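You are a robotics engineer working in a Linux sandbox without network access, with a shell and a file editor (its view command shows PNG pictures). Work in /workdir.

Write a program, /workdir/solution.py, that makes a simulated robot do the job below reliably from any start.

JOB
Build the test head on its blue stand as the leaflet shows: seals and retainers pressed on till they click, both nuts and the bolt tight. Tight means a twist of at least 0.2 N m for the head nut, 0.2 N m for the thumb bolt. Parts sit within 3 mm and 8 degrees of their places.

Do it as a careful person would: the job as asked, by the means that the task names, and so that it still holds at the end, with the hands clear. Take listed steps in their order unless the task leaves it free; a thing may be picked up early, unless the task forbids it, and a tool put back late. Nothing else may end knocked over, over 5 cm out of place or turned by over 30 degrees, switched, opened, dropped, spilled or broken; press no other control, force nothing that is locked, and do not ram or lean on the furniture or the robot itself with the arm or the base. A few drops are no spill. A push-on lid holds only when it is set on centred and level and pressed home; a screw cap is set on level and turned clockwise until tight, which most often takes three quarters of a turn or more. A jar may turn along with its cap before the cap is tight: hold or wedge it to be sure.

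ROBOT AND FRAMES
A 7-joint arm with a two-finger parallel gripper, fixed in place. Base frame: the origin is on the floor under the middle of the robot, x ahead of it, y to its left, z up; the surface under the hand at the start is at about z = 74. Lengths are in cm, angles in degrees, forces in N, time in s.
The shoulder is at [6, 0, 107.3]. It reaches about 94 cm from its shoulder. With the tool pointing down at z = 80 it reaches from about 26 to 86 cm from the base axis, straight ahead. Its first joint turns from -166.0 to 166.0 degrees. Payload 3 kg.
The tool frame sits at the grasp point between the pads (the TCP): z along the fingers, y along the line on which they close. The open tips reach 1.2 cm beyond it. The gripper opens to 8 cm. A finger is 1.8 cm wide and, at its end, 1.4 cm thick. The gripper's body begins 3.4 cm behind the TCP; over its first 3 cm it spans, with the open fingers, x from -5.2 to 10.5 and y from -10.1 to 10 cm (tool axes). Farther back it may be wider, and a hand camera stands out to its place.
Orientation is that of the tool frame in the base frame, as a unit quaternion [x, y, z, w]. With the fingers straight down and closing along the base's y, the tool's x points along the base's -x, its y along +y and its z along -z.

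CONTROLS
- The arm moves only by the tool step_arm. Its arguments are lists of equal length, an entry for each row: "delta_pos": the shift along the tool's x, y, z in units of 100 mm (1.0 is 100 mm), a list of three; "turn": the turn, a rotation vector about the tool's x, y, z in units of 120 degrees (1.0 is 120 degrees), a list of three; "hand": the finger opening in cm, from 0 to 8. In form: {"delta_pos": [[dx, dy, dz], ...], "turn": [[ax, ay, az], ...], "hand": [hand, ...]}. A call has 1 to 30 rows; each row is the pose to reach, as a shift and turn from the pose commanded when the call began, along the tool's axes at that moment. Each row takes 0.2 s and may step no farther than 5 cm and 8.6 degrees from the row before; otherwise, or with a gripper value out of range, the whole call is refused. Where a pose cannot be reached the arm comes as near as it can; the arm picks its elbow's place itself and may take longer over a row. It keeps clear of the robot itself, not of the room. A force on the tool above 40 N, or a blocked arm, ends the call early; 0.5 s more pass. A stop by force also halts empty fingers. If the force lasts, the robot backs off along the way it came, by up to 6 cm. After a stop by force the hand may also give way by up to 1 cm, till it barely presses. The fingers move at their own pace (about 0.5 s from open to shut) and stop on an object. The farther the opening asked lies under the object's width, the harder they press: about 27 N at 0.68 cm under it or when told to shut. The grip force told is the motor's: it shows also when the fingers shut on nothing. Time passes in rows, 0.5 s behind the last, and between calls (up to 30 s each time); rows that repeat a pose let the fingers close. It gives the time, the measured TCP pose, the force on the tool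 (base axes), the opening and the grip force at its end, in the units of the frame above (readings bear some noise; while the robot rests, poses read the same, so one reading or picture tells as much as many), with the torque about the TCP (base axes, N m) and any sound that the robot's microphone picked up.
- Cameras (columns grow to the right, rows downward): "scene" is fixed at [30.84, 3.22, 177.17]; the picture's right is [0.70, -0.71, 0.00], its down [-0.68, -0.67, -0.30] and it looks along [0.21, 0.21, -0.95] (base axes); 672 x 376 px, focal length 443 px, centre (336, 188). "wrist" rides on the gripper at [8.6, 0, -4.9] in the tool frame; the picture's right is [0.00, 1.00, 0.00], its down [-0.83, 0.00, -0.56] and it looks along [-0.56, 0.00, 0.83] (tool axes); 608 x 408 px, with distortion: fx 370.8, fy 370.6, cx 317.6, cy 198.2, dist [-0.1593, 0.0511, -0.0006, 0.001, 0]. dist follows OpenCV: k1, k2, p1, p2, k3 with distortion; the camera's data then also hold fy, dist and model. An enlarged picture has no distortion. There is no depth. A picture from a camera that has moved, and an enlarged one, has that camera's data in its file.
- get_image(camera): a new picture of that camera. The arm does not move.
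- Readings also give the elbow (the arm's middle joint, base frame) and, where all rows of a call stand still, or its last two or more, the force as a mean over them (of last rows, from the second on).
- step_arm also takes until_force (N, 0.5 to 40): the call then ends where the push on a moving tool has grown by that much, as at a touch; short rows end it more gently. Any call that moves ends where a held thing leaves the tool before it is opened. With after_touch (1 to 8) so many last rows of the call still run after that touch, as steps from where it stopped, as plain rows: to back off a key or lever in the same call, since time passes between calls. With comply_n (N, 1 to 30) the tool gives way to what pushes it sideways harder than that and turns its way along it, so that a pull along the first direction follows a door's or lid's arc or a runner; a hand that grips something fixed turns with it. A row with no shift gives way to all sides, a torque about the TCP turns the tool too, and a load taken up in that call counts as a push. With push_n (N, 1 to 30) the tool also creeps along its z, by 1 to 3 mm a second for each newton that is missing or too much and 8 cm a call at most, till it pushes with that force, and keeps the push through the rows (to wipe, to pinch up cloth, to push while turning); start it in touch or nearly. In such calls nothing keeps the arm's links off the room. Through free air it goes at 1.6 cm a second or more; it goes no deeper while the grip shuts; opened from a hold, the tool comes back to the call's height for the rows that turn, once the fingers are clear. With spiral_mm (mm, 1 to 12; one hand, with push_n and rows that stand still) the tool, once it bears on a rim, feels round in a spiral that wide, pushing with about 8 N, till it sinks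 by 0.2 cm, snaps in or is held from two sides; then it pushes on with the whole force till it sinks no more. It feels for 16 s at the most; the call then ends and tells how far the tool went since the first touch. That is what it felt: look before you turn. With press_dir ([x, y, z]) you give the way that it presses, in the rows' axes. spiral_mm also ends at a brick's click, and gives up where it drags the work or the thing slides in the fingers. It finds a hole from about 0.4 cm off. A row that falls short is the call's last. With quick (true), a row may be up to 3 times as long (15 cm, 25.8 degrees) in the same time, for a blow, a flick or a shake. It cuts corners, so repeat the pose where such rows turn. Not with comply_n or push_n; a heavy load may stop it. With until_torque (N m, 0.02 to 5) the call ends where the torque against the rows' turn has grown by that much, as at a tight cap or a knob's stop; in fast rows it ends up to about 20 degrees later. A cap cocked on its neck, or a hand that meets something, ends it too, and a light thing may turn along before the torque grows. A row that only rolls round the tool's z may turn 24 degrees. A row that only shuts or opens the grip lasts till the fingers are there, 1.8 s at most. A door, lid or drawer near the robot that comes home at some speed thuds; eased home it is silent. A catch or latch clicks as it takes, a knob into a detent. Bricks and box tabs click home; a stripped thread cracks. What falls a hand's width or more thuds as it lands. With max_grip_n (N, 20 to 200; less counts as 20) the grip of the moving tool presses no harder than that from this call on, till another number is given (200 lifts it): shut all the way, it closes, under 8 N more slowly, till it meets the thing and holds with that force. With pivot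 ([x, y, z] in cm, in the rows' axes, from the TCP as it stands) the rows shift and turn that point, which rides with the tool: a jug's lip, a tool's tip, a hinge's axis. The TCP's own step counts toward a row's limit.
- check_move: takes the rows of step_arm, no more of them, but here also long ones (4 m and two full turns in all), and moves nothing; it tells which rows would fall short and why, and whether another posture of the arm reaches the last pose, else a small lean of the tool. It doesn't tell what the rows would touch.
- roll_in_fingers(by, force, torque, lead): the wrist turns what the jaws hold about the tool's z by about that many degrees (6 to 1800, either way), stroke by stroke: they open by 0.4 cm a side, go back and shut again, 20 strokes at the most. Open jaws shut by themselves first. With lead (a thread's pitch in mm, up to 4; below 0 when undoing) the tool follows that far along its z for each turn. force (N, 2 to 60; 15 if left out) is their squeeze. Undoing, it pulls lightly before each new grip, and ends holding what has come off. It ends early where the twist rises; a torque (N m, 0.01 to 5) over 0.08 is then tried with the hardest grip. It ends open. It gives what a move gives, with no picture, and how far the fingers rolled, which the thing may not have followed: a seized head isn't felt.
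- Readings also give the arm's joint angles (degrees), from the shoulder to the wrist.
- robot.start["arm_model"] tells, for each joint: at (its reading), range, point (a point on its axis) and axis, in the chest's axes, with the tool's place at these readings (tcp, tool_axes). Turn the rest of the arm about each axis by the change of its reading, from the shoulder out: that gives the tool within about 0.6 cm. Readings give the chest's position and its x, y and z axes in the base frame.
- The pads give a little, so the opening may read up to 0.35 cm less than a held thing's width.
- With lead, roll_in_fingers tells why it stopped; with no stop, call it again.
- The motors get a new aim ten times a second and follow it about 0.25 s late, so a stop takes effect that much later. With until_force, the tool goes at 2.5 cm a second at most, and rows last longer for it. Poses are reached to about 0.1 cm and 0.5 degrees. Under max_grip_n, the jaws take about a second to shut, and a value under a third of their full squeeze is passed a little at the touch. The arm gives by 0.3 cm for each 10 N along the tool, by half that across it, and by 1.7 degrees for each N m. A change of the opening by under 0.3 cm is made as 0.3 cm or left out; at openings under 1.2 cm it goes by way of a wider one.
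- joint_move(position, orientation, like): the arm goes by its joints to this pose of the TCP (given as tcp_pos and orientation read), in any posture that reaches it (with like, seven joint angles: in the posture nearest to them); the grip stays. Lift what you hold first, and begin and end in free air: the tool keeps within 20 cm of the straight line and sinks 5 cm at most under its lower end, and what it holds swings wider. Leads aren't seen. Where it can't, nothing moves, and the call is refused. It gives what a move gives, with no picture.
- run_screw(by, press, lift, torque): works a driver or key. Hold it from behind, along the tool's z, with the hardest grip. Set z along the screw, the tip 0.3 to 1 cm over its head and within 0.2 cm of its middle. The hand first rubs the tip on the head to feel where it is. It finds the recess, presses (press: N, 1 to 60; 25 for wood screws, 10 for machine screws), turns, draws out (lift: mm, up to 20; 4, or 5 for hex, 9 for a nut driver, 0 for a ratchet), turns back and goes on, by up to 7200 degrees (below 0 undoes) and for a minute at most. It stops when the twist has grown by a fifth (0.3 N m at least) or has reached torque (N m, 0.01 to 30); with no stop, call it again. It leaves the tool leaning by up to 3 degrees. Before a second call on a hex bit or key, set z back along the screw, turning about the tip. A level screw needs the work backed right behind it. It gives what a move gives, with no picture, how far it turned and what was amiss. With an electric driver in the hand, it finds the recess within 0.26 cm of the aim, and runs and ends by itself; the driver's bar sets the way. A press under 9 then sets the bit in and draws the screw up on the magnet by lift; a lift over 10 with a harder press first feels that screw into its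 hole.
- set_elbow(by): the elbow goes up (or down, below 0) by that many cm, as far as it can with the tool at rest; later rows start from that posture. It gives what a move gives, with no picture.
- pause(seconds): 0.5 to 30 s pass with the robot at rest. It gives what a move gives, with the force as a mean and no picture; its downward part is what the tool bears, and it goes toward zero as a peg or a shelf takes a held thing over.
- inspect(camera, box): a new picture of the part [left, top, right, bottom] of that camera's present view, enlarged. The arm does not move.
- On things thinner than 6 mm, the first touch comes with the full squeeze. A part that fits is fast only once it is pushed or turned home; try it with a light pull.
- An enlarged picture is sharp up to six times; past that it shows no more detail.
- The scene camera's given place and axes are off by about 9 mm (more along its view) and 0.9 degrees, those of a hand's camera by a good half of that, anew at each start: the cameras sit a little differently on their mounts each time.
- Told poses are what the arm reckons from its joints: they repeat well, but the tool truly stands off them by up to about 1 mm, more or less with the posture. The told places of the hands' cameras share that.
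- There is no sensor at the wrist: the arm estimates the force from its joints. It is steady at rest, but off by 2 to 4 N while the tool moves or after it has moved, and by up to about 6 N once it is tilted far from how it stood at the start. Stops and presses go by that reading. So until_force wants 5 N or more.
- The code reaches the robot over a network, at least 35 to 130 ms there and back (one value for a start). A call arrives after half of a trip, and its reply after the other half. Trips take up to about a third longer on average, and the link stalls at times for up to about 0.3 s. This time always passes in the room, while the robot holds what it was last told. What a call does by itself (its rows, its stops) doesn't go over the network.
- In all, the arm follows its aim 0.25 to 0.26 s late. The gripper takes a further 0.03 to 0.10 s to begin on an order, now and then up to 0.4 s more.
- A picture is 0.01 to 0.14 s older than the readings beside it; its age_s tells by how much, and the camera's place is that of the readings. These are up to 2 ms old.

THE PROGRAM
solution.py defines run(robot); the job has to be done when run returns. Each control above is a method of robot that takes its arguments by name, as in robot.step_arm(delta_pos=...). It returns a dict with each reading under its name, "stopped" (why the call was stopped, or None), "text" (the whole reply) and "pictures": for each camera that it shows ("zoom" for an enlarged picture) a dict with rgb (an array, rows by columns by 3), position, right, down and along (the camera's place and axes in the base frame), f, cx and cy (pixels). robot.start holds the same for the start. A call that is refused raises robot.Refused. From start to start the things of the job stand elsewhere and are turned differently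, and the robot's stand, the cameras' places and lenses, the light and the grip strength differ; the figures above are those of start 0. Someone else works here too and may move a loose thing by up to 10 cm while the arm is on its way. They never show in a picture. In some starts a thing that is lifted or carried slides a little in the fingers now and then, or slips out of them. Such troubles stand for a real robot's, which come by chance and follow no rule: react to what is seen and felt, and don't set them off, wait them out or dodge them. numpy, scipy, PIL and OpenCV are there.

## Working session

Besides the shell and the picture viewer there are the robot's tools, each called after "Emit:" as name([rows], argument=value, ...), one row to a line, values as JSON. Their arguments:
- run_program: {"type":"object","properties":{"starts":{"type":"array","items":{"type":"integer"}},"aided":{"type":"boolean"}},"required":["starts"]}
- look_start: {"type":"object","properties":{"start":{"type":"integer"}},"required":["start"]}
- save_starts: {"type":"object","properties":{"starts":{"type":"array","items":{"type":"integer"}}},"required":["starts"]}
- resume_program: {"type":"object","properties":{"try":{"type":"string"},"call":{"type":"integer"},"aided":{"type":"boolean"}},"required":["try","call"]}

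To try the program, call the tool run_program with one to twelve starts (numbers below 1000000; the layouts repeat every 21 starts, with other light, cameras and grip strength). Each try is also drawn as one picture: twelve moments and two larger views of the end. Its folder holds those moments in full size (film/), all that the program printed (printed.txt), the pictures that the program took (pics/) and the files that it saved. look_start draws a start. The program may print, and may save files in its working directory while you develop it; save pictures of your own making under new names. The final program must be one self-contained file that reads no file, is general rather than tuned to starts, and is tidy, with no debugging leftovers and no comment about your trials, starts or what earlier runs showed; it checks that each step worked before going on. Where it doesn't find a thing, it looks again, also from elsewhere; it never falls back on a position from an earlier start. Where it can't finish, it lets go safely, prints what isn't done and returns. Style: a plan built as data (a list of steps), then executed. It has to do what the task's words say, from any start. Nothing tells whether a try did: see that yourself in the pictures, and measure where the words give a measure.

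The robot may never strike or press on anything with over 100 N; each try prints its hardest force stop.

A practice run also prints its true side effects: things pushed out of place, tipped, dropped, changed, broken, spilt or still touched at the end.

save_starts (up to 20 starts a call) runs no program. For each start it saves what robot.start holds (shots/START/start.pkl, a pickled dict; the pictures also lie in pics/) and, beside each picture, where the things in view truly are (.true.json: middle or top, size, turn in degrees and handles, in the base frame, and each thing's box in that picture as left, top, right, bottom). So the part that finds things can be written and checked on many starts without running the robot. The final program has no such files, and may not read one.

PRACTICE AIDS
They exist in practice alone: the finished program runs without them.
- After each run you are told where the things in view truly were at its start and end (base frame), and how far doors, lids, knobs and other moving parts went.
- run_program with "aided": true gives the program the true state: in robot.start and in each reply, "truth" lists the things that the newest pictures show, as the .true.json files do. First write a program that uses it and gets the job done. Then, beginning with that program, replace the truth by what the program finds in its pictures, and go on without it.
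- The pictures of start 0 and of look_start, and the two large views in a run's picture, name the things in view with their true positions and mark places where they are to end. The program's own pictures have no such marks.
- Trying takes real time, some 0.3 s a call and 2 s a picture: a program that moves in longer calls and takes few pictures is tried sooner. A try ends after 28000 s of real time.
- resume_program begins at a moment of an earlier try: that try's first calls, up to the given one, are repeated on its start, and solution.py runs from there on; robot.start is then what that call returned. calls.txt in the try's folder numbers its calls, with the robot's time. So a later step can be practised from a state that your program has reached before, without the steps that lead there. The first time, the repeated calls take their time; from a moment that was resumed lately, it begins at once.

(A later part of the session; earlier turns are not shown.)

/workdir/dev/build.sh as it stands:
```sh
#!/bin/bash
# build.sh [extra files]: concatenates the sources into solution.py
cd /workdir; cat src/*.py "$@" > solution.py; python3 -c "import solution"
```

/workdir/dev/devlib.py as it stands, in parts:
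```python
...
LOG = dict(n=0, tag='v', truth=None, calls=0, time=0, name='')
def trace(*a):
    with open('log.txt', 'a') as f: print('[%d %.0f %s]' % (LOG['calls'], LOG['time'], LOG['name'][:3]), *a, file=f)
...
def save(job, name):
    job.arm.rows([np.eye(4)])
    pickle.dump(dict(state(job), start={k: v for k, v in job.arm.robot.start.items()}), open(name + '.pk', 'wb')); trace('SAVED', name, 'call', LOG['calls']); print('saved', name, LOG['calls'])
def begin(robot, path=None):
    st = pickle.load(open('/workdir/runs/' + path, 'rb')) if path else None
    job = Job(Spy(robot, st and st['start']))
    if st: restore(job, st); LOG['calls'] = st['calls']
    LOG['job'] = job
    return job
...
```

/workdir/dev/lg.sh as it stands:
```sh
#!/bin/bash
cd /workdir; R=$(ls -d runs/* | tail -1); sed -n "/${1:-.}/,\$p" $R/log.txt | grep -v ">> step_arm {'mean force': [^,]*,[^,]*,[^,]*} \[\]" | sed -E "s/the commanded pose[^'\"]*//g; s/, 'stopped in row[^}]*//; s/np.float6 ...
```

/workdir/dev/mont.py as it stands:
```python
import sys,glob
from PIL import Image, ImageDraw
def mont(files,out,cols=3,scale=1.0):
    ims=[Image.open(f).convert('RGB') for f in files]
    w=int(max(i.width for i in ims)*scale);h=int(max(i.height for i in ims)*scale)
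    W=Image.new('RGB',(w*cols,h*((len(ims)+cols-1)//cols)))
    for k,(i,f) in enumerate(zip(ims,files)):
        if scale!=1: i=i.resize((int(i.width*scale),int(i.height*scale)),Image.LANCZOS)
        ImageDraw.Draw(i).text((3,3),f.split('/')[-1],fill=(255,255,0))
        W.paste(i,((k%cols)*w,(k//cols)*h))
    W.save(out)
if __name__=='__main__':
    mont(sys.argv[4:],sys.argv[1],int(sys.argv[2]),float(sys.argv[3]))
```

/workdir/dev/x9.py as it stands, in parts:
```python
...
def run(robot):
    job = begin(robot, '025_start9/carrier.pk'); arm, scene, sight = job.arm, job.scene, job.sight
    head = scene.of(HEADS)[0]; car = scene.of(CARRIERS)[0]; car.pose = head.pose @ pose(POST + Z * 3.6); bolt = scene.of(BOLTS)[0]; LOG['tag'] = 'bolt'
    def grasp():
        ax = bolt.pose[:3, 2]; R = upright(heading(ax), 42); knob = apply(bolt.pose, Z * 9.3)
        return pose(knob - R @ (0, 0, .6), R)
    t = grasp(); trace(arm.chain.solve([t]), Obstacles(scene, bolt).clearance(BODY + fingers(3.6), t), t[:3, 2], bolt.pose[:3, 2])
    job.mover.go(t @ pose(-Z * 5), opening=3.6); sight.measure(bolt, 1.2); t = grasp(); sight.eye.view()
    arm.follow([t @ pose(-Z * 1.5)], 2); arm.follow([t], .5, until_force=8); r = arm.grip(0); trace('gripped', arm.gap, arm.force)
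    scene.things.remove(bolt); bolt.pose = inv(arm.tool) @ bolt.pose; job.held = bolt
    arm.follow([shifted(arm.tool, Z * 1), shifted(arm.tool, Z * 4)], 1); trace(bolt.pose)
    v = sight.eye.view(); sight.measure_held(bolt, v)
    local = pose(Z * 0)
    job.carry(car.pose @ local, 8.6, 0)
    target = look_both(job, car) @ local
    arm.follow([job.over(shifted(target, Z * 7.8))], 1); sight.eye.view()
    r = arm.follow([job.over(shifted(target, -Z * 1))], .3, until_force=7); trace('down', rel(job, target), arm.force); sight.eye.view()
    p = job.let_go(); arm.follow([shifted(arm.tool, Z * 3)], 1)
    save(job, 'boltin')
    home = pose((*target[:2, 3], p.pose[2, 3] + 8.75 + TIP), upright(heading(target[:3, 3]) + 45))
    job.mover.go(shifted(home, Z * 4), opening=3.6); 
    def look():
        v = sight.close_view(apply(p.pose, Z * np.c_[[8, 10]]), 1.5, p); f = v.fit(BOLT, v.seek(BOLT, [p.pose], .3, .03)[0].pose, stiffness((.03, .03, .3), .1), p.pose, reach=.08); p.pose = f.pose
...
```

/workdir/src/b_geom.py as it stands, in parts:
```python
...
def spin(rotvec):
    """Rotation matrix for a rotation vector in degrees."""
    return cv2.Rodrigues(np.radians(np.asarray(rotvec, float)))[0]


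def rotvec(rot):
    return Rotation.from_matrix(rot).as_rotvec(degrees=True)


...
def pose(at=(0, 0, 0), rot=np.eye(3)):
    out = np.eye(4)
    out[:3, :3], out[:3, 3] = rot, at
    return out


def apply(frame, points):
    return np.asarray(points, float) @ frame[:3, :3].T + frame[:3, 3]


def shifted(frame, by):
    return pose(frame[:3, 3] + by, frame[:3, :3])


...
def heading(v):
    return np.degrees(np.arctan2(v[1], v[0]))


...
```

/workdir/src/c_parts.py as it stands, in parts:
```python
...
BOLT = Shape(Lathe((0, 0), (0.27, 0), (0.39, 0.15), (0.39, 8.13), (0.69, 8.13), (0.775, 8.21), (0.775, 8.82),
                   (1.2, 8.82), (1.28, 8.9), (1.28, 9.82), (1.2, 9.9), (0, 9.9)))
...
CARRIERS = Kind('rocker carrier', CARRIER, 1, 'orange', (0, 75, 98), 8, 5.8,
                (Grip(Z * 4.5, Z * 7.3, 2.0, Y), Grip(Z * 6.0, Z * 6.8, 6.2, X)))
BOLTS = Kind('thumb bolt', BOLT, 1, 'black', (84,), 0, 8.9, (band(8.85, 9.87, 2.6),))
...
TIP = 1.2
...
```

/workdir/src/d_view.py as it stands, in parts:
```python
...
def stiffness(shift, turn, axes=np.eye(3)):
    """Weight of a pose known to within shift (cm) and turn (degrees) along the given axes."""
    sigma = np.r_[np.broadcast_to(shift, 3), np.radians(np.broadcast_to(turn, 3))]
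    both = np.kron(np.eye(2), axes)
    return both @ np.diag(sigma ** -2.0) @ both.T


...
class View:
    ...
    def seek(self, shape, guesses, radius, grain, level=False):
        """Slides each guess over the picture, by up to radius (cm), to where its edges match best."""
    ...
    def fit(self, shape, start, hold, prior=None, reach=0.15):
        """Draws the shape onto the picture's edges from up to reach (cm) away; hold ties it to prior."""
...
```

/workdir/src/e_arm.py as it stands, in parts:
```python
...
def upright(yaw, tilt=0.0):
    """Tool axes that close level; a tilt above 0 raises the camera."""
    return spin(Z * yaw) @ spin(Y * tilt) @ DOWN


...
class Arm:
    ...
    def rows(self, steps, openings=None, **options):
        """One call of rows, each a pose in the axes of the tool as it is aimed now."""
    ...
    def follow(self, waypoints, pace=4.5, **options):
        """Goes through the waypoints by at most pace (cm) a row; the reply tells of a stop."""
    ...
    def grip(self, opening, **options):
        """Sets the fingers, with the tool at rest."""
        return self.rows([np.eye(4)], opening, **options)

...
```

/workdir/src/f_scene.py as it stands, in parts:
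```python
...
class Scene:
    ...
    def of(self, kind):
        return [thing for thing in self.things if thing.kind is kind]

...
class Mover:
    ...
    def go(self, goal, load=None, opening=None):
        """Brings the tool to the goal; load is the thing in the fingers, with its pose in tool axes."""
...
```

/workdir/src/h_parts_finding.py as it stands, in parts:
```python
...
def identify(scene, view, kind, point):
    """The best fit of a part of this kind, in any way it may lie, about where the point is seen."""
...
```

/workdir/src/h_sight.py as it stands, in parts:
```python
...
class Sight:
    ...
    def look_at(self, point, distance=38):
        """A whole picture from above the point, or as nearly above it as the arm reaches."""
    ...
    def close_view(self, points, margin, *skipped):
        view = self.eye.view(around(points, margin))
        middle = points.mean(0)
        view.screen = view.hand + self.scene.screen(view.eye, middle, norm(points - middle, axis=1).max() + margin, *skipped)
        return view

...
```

View /tmp/m.png

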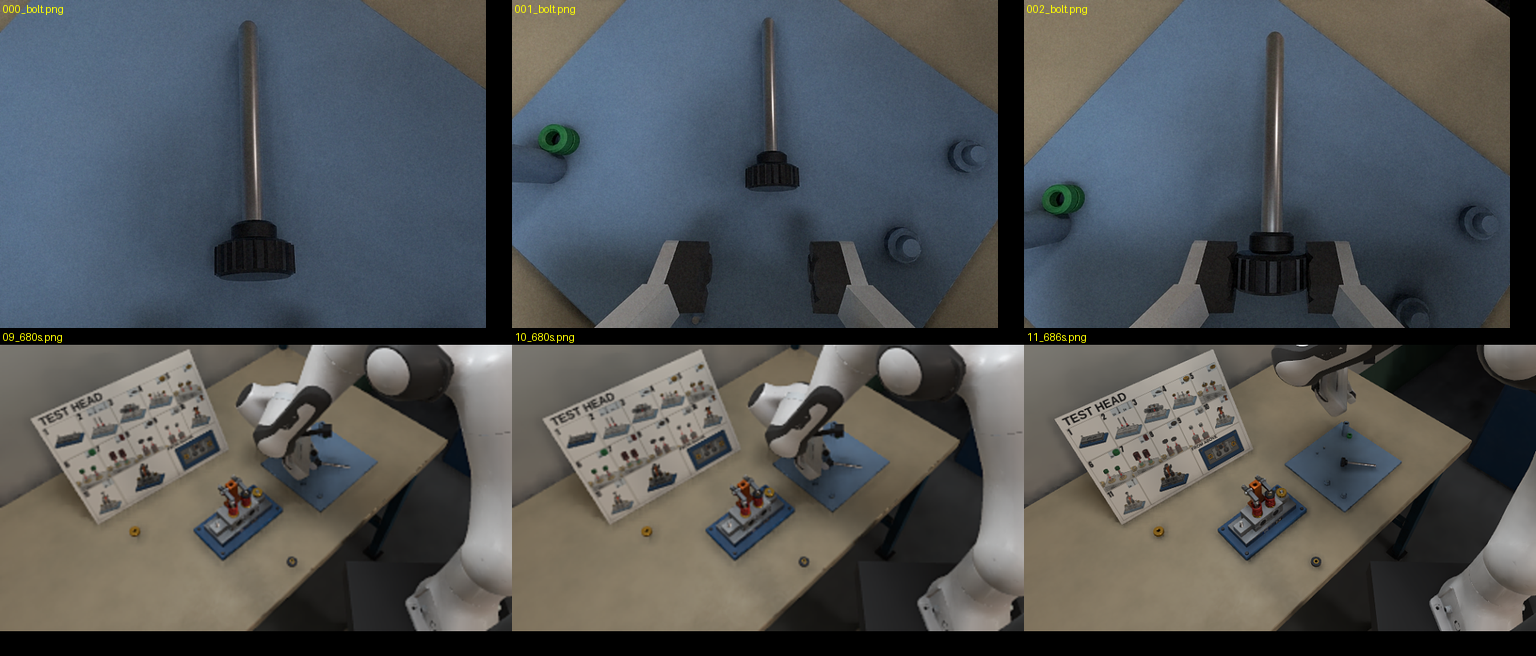

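```bash
cd /workdir; python3 - <<'E'
s=open('dev/x9.py').read()
a=s.index("    t = grasp(); trace("); b=s.index("    target = look_both")
body=s[a:b]
new="    for attempt in range(5):\n        try:\n"+''.join('        '+l+'\n' for l in body.splitlines())+"""            break
        except Trouble as e:
            trace('LOST', e, arm.tool[:3, 3]); job.held = None; bolt.pose = lay; scene.things.append(bolt)
            v = sight.look_at(bolt.middle, 30); v.screen = v.hand; bolt.pose = identify(scene, v, BOLTS, apply(lay, Z * 6)).pose
"""
new=new.replace("scene.things.remove(bolt);","lay = bolt.pose; scene.things.remove(bolt);").replace("; trace(bolt.pose)","")
open('dev/x9.py','w').write(s[:a]+new+s[b:])
E
dev/build.sh dev/devlib.py dev/mech.py dev/x9.py
```

```text
(no output)
```

Emit:
resume_program(try="025_start9", call=375, aided=true)

```text
start 9: the program crashed; ended at 713 s after 27 calls; force stops 0; side effects: none; picture: runs/027_start9/film.png
truly, at the start (base frame, cm): bright intake valve middle [17.5, 41.1, 78.5], turned 57.0 degrees; black exhaust valve middle [12.7, 58.9, 78.5], turned -165.0 degrees; cylinder head middle [31.6, 58.0, 76.4], turned -53.0 degrees; spring seat middle [35.0, 26.9, 75.8], turned -45.0 degrees; valve spring middle [43.0, 9.3, 75.6], turned -149.0 degrees; lash cap middle [43.2, 54.2, 74.5], turned 164.0 degrees; spring seat middle [39.2, 31.1, 75.8], turned -45.0 degrees; valve spring middle [54.8, 1.4, 75.6], turned -2.0 degrees; lash cap middle [59.6, 11.5, 74.5], turned 98.0 degrees; rocker carrier middle [67.9, 18.1, 77.7], turned -139.0 degrees; stem seal middle [57.1, 23.8, 75.3], turned -57.0 degrees; spring retainer middle [15.5, 34.7, 74.5], turned 94.0 degrees; head nut middle [22.8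, 74.4, 74.7], turned -160.0 degrees; stem seal middle [23.0, 29.1, 74.5], turned -139.0 degrees; spring retainer middle [67.1, 30.8, 74.5], turned -4.0 degrees; head nut middle [6.8, 60.6, 74.7], turned -34.0 degrees
truly, at the end (base frame, cm): bright intake valve middle [24.7, 49.0, 81.8], turned 52.0 degrees; cylinder head middle [26.8, 48.2, 80.0], turned -45.0 degrees; spring seat middle [24.8, 49.0, 81.5], turned -9.0 degrees; valve spring middle [24.9, 49.0, 83.2], turned -83.0 degrees; lash cap middle [27.7, 46.0, 86.2], turned 174.0 degrees; spring seat middle [27.7, 46.0, 81.5], turned 0.0 degrees; valve spring middle [27.7, 46.1, 83.2], turned 91.0 degrees; lash cap middle [24.8, 49.0, 86.2], turned 153.0 degrees; rocker carrier middle [27.6, 49.0, 84.9], turned -45.0 degrees; stem seal middle [57.1, 23.8, 75.3], turned -57.0 degrees; spring retainer middle [15.5, 34.7, 74.5], turned 94.0 degrees; head nut middle [22.8, 74.4, 74.7], turned -160.0 degrees; stem seal middle [24.7, 49.0, 82.5], turned -124.0 degrees; spring retainer middle [27.7, 46.0, 85.0], turned 46.0 degrees; head nut middle [31.5, 43.4, 80.3], turned 179.0 degrees; thumb bolt middle [28.0, 49.4, 86.0], turned 142.0 degrees
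saved boltin 393
Traceback (most recent call last):
  File "solution.py", line 1438, in run
    arm.rows([inv(arm.tool) @ home @ rolled(a) for a in np.linspace(rotvec((inv(home) @ arm.tool)[:3, :3])[2], -70, 8)[1:]], 3.3); arm.grip(0)
    ~~~~~~~~^^^^^^^^^^^^^^^^^^^^^^^^^^^^^^^^^^^^^^^^^^^^^^^^^^^^^^^^^^^^^^^^^^^^^^^^^^^^^^^^^^^^^^^^^^^^^^^^^^^^^^^^^^^^^^^^^^^^^
  File "solution.py", line 676, in rows
    return self.note(self.robot.step_arm(
                     ~~~~~~~~~~~~~~~~~~~^
  File "solution.py", line 1335, in call
    r = f(**kw)
Refused: row 1 steps farther than a row can; nothing moved
```

```bash
cd /workdir; dev/lg.sh . 200
```

```text
[375 0 ] (array([[ 42.98,  38.03,   0.  , 113.08, -28.79,  65.98, -20.36]]), array([53.98])) 0.28566522077930756 [-0.07 -0.67 -0.74] [0.1  0.99 0.11]
[377 679 000] measure thumb bolt 0.40 [-0.02 -0.01  0.02] lean 83.8
[381 682 001] gripped 2.45 [2.3 2.8 4.3]
[383 684 002] held thumb bolt 0.61 [-0.03  0.08 -0.01] [-0.3   0.52  1.1 ]
[383 684 002] carry yaw 70.46936816450449 free 0.73
[385 690 003] base 0.79 [-0.06  0.1   0.03] [-0.04 -0.08  0.04]
[386 690 004] held thumb bolt 0.71 [ 0.03  0.01 -0.02] [-0.    0.16  0.02]
[389 698 005]    >> step_arm {'stopped': 'row 29: FORCE'} []
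[389 698 005] down [-0.13  0.   -0.04] [-0.9  0.  -1.6]
[393 701 006] SAVED boltin call 393
[395 704 007] bolt [-0.05  0.03 -0.15] 0.51 [-1.1  0.1 -0.2] [ 0.28 -0.08  0.05] 3.63 [([81.1, 91.0], -78.0)]
[401 713 008] bolt [-0.05  0.   -0.16] 0.53 [0.8 1.1 0.1] [0.02 0.15 0.09] 3.35 [([81.1, 91.0], 142.0)]
```

```bash
cd /workdir; cat > dev/x9.py <<'E'
def rolled(a, z=0): return pose(Z * z, spin(Z * a))
def run(robot):
    job = begin(robot, '027_start9/boltin.pk'); arm, scene, sight = job.arm, job.scene, job.sight
    car = scene.of(CARRIERS)[0]; p = scene.of(BOLTS)[0]; LOG['tag'] = 'bolt'; target = car.pose
    home = pose((*p.pose[:2, 3], p.pose[2, 3] + 8.75 + TIP), upright(heading(target[:3, 3]) + 45))
    job.mover.go(shifted(home, Z * 4), opening=3.6); 
    def look():
        v = sight.close_view(apply(p.pose, Z * np.c_[[8, 10]]), 1.5, p); f = v.fit(BOLT, v.seek(BOLT, [p.pose], .3, .03)[0].pose, stiffness((.03, .03, .3), .1), p.pose, reach=.08); p.pose = f.pose
        trace('bolt', apply(inv(target), p.pose[:3, 3]), '%.2f' % f.score, arm.force, arm.moment, arm.gap, [(t['foot_top_z'], t['yaw']) for t in LOG['truth'] if 'bolt' in t['name']])
    look(); home[:2, 3] = p.pose[:2, 3]; arm.follow([home], 1)
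    for k in range(22):
        home[2, 3] = p.pose[2, 3] + 8.85 + TIP
        a0 = rotvec((inv(home) @ arm.tool)[:3, :3])[2]
        arm.rows([inv(arm.tool) @ home @ rolled(a) for a in np.linspace(a0, -80, 9)], 3.3); arm.grip(0)
        r = arm.rows([rolled(20 * j + 20, .007 * j) for j in range(8)], until_torque=.35); trace(arm.moment, arm.force, arm.gap); arm.grip(3.3); look()
        if r['stopped']: break
    save(job, 'bolt')
    for k in range(3):
        arm.rows([rolled(-15), rolled(-30)], 3.3); arm.grip(0); ms = [arm.moment[2]]
        for j in range(8): arm.rows([rolled(1.5), rolled(3)]); ms.append(arm.moment[2])
        trace(np.array(ms)); arm.grip(3.3); look()
E
dev/build.sh dev/devlib.py dev/mech.py dev/x9.py
```

```text
(no output)
```

Emit:
resume_program(try="027_start9", call=393, aided=true)

```text
start 9: the program ran to its end; ended at 774 s after 60 calls; force stops 0; side effects: none; picture: runs/028_start9/film.png
truly, at the start (base frame, cm): bright intake valve middle [17.5, 41.1, 78.5], turned 57.0 degrees; black exhaust valve middle [12.7, 58.9, 78.5], turned -165.0 degrees; cylinder head middle [31.6, 58.0, 76.4], turned -53.0 degrees; spring seat middle [35.0, 26.9, 75.8], turned -45.0 degrees; valve spring middle [43.0, 9.3, 75.6], turned -149.0 degrees; lash cap middle [43.2, 54.2, 74.5], turned 164.0 degrees; spring seat middle [39.2, 31.1, 75.8], turned -45.0 degrees; valve spring middle [54.8, 1.4, 75.6], turned -2.0 degrees; lash cap middle [59.6, 11.5, 74.5], turned 98.0 degrees; rocker carrier middle [67.9, 18.1, 77.7], turned -139.0 degrees; stem seal middle [57.1, 23.8, 75.3], turned -57.0 degrees; spring retainer middle [15.5, 34.7, 74.5], turned 94.0 degrees; head nut middle [22.8, 74.4, 74.7], turned -160.0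 degrees; stem seal middle [23.0, 29.1, 74.5], turned -139.0 degrees; spring retainer middle [67.1, 30.8, 74.5], turned -4.0 degrees; head nut middle [6.8, 60.6, 74.7], turned -34.0 degrees
truly, at the end (base frame, cm): bright intake valve middle [24.7, 49.0, 81.8], turned 52.0 degrees; cylinder head middle [26.8, 48.2, 80.0], turned -45.0 degrees; spring seat middle [24.7, 49.0, 81.5], turned -9.0 degrees; valve spring middle [24.8, 49.0, 83.2], turned -83.0 degrees; lash cap middle [27.8, 46.0, 86.2], turned 175.0 degrees; spring seat middle [27.7, 46.0, 81.5], turned 0.0 degrees; valve spring middle [27.7, 46.0, 83.2], turned 91.0 degrees; lash cap middle [24.8, 49.0, 86.2], turned 153.0 degrees; rocker carrier middle [27.6, 49.0, 84.9], turned -45.0 degrees; stem seal middle [57.1, 23.8, 75.3], turned -57.0 degrees; spring retainer middle [15.5, 34.7, 74.5], turned 94.0 degrees; head nut middle [22.8, 74.4, 74.7], turned -160.0 degrees; spring retainer middle [27.7, 46.0, 85.0], turned 46.0 degrees; head nut middle [31.5, 43.4, 80.3], turned 179.0 degrees; thumb bolt middle [28.0, 49.4, 86.0], turned -65.0 degrees; leaflet middle [45.7, 74.8, 87.3], turned -50.0 degrees
saved bolt 417
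```

```bash
cd /workdir; dev/lg.sh . 200;  R=runs/028_start9; python3 dev/mont.py /tmp/m.png 3 0.8 runs/027_start9/00[3456]*.png $R/000*.png $R/$(ls $R | grep bolt.png | tail -1)
```

```text
[395 704 000] bolt [-0.17  0.06 -0.13] 0.47 [-1.1  0.5  0.1] [ 0.11 -0.03  0.09] 3.63 [([81.1, 91.0], -78.0)]
[399 712 000] [ 0.01  0.06 -0.02] [-4.9 -2.8  2.3] 2.48
[401 714 001] bolt [-0.17  0.03 -0.13] 0.50 [-0.3  1.2  1.1] [0.02 0.01 0.15] 3.25 [([81.1, 91.0], 122.0)]
[404 720 001] [0.25 0.22 0.02] [-12.8  -9.6   5.1] 2.48
[406 721 002] bolt [-0.17  0.01 -0.17] 0.54 [0.1 0.7 0.2] [0.07 0.01 0.04] 3.29 [([81.0, 90.9], -39.0)]
[409 728 002] [0.04 0.34 0.19] [-21.  -15.1   6.8] 2.45
[411 730 003] bolt [-0.16  0.01 -0.21] 0.54 [0.5 0.5 0.4] [0.2  0.14 0.23] 3.35 [([81.0, 90.9], -79.0)]
[414 735 003]    >> step_arm {'stopped': 'row 3: the torque grew by the amount asked'} []
[414 735 003] [0.   0.21 0.25] [-2.2 -3.   3.4] 2.45
[416 737 004] bolt [-0.17  0.04 -0.19] 0.47 [0.7 1.5 0.1] [-0.04  0.2   0.18] 3.25 [([81.1, 91.0], 10.0)]
[417 738 004] SAVED bolt call 417
[427 748 004] [-0.12  0.    0.05  0.1   0.13  0.24  0.08  0.23  0.11]
[429 749 005] bolt [-0.17  0.04 -0.2 ] 0.51 [-0.4  0.7  1.7] [ 0.09 -0.13  0.3 ] 3.25 [([81.0, 90.9], -18.0)]
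[439 760 005] [ 0.19  0.02  0.05 -0.01  0.05  0.04  0.14 -0.01  0.14]
[441 762 006] bolt [-0.14  0.04 -0.21] 0.55 [0.1 1.3 1.2] [-0.09  0.05  0.12] 3.35 [([81.0, 90.9], -42.0)]
[451 772 006] [-0.05  0.08 -0.06  0.09  0.01 -0.06  0.14  0.13 -0.01]
[453 774 007] bolt [-0.14  0.03 -0.18] 0.54 [-0.2  0.4  1.3] [ 0.09 -0.04  0.  ] 3.35 [([81.0, 90.9], -65.0)]
```

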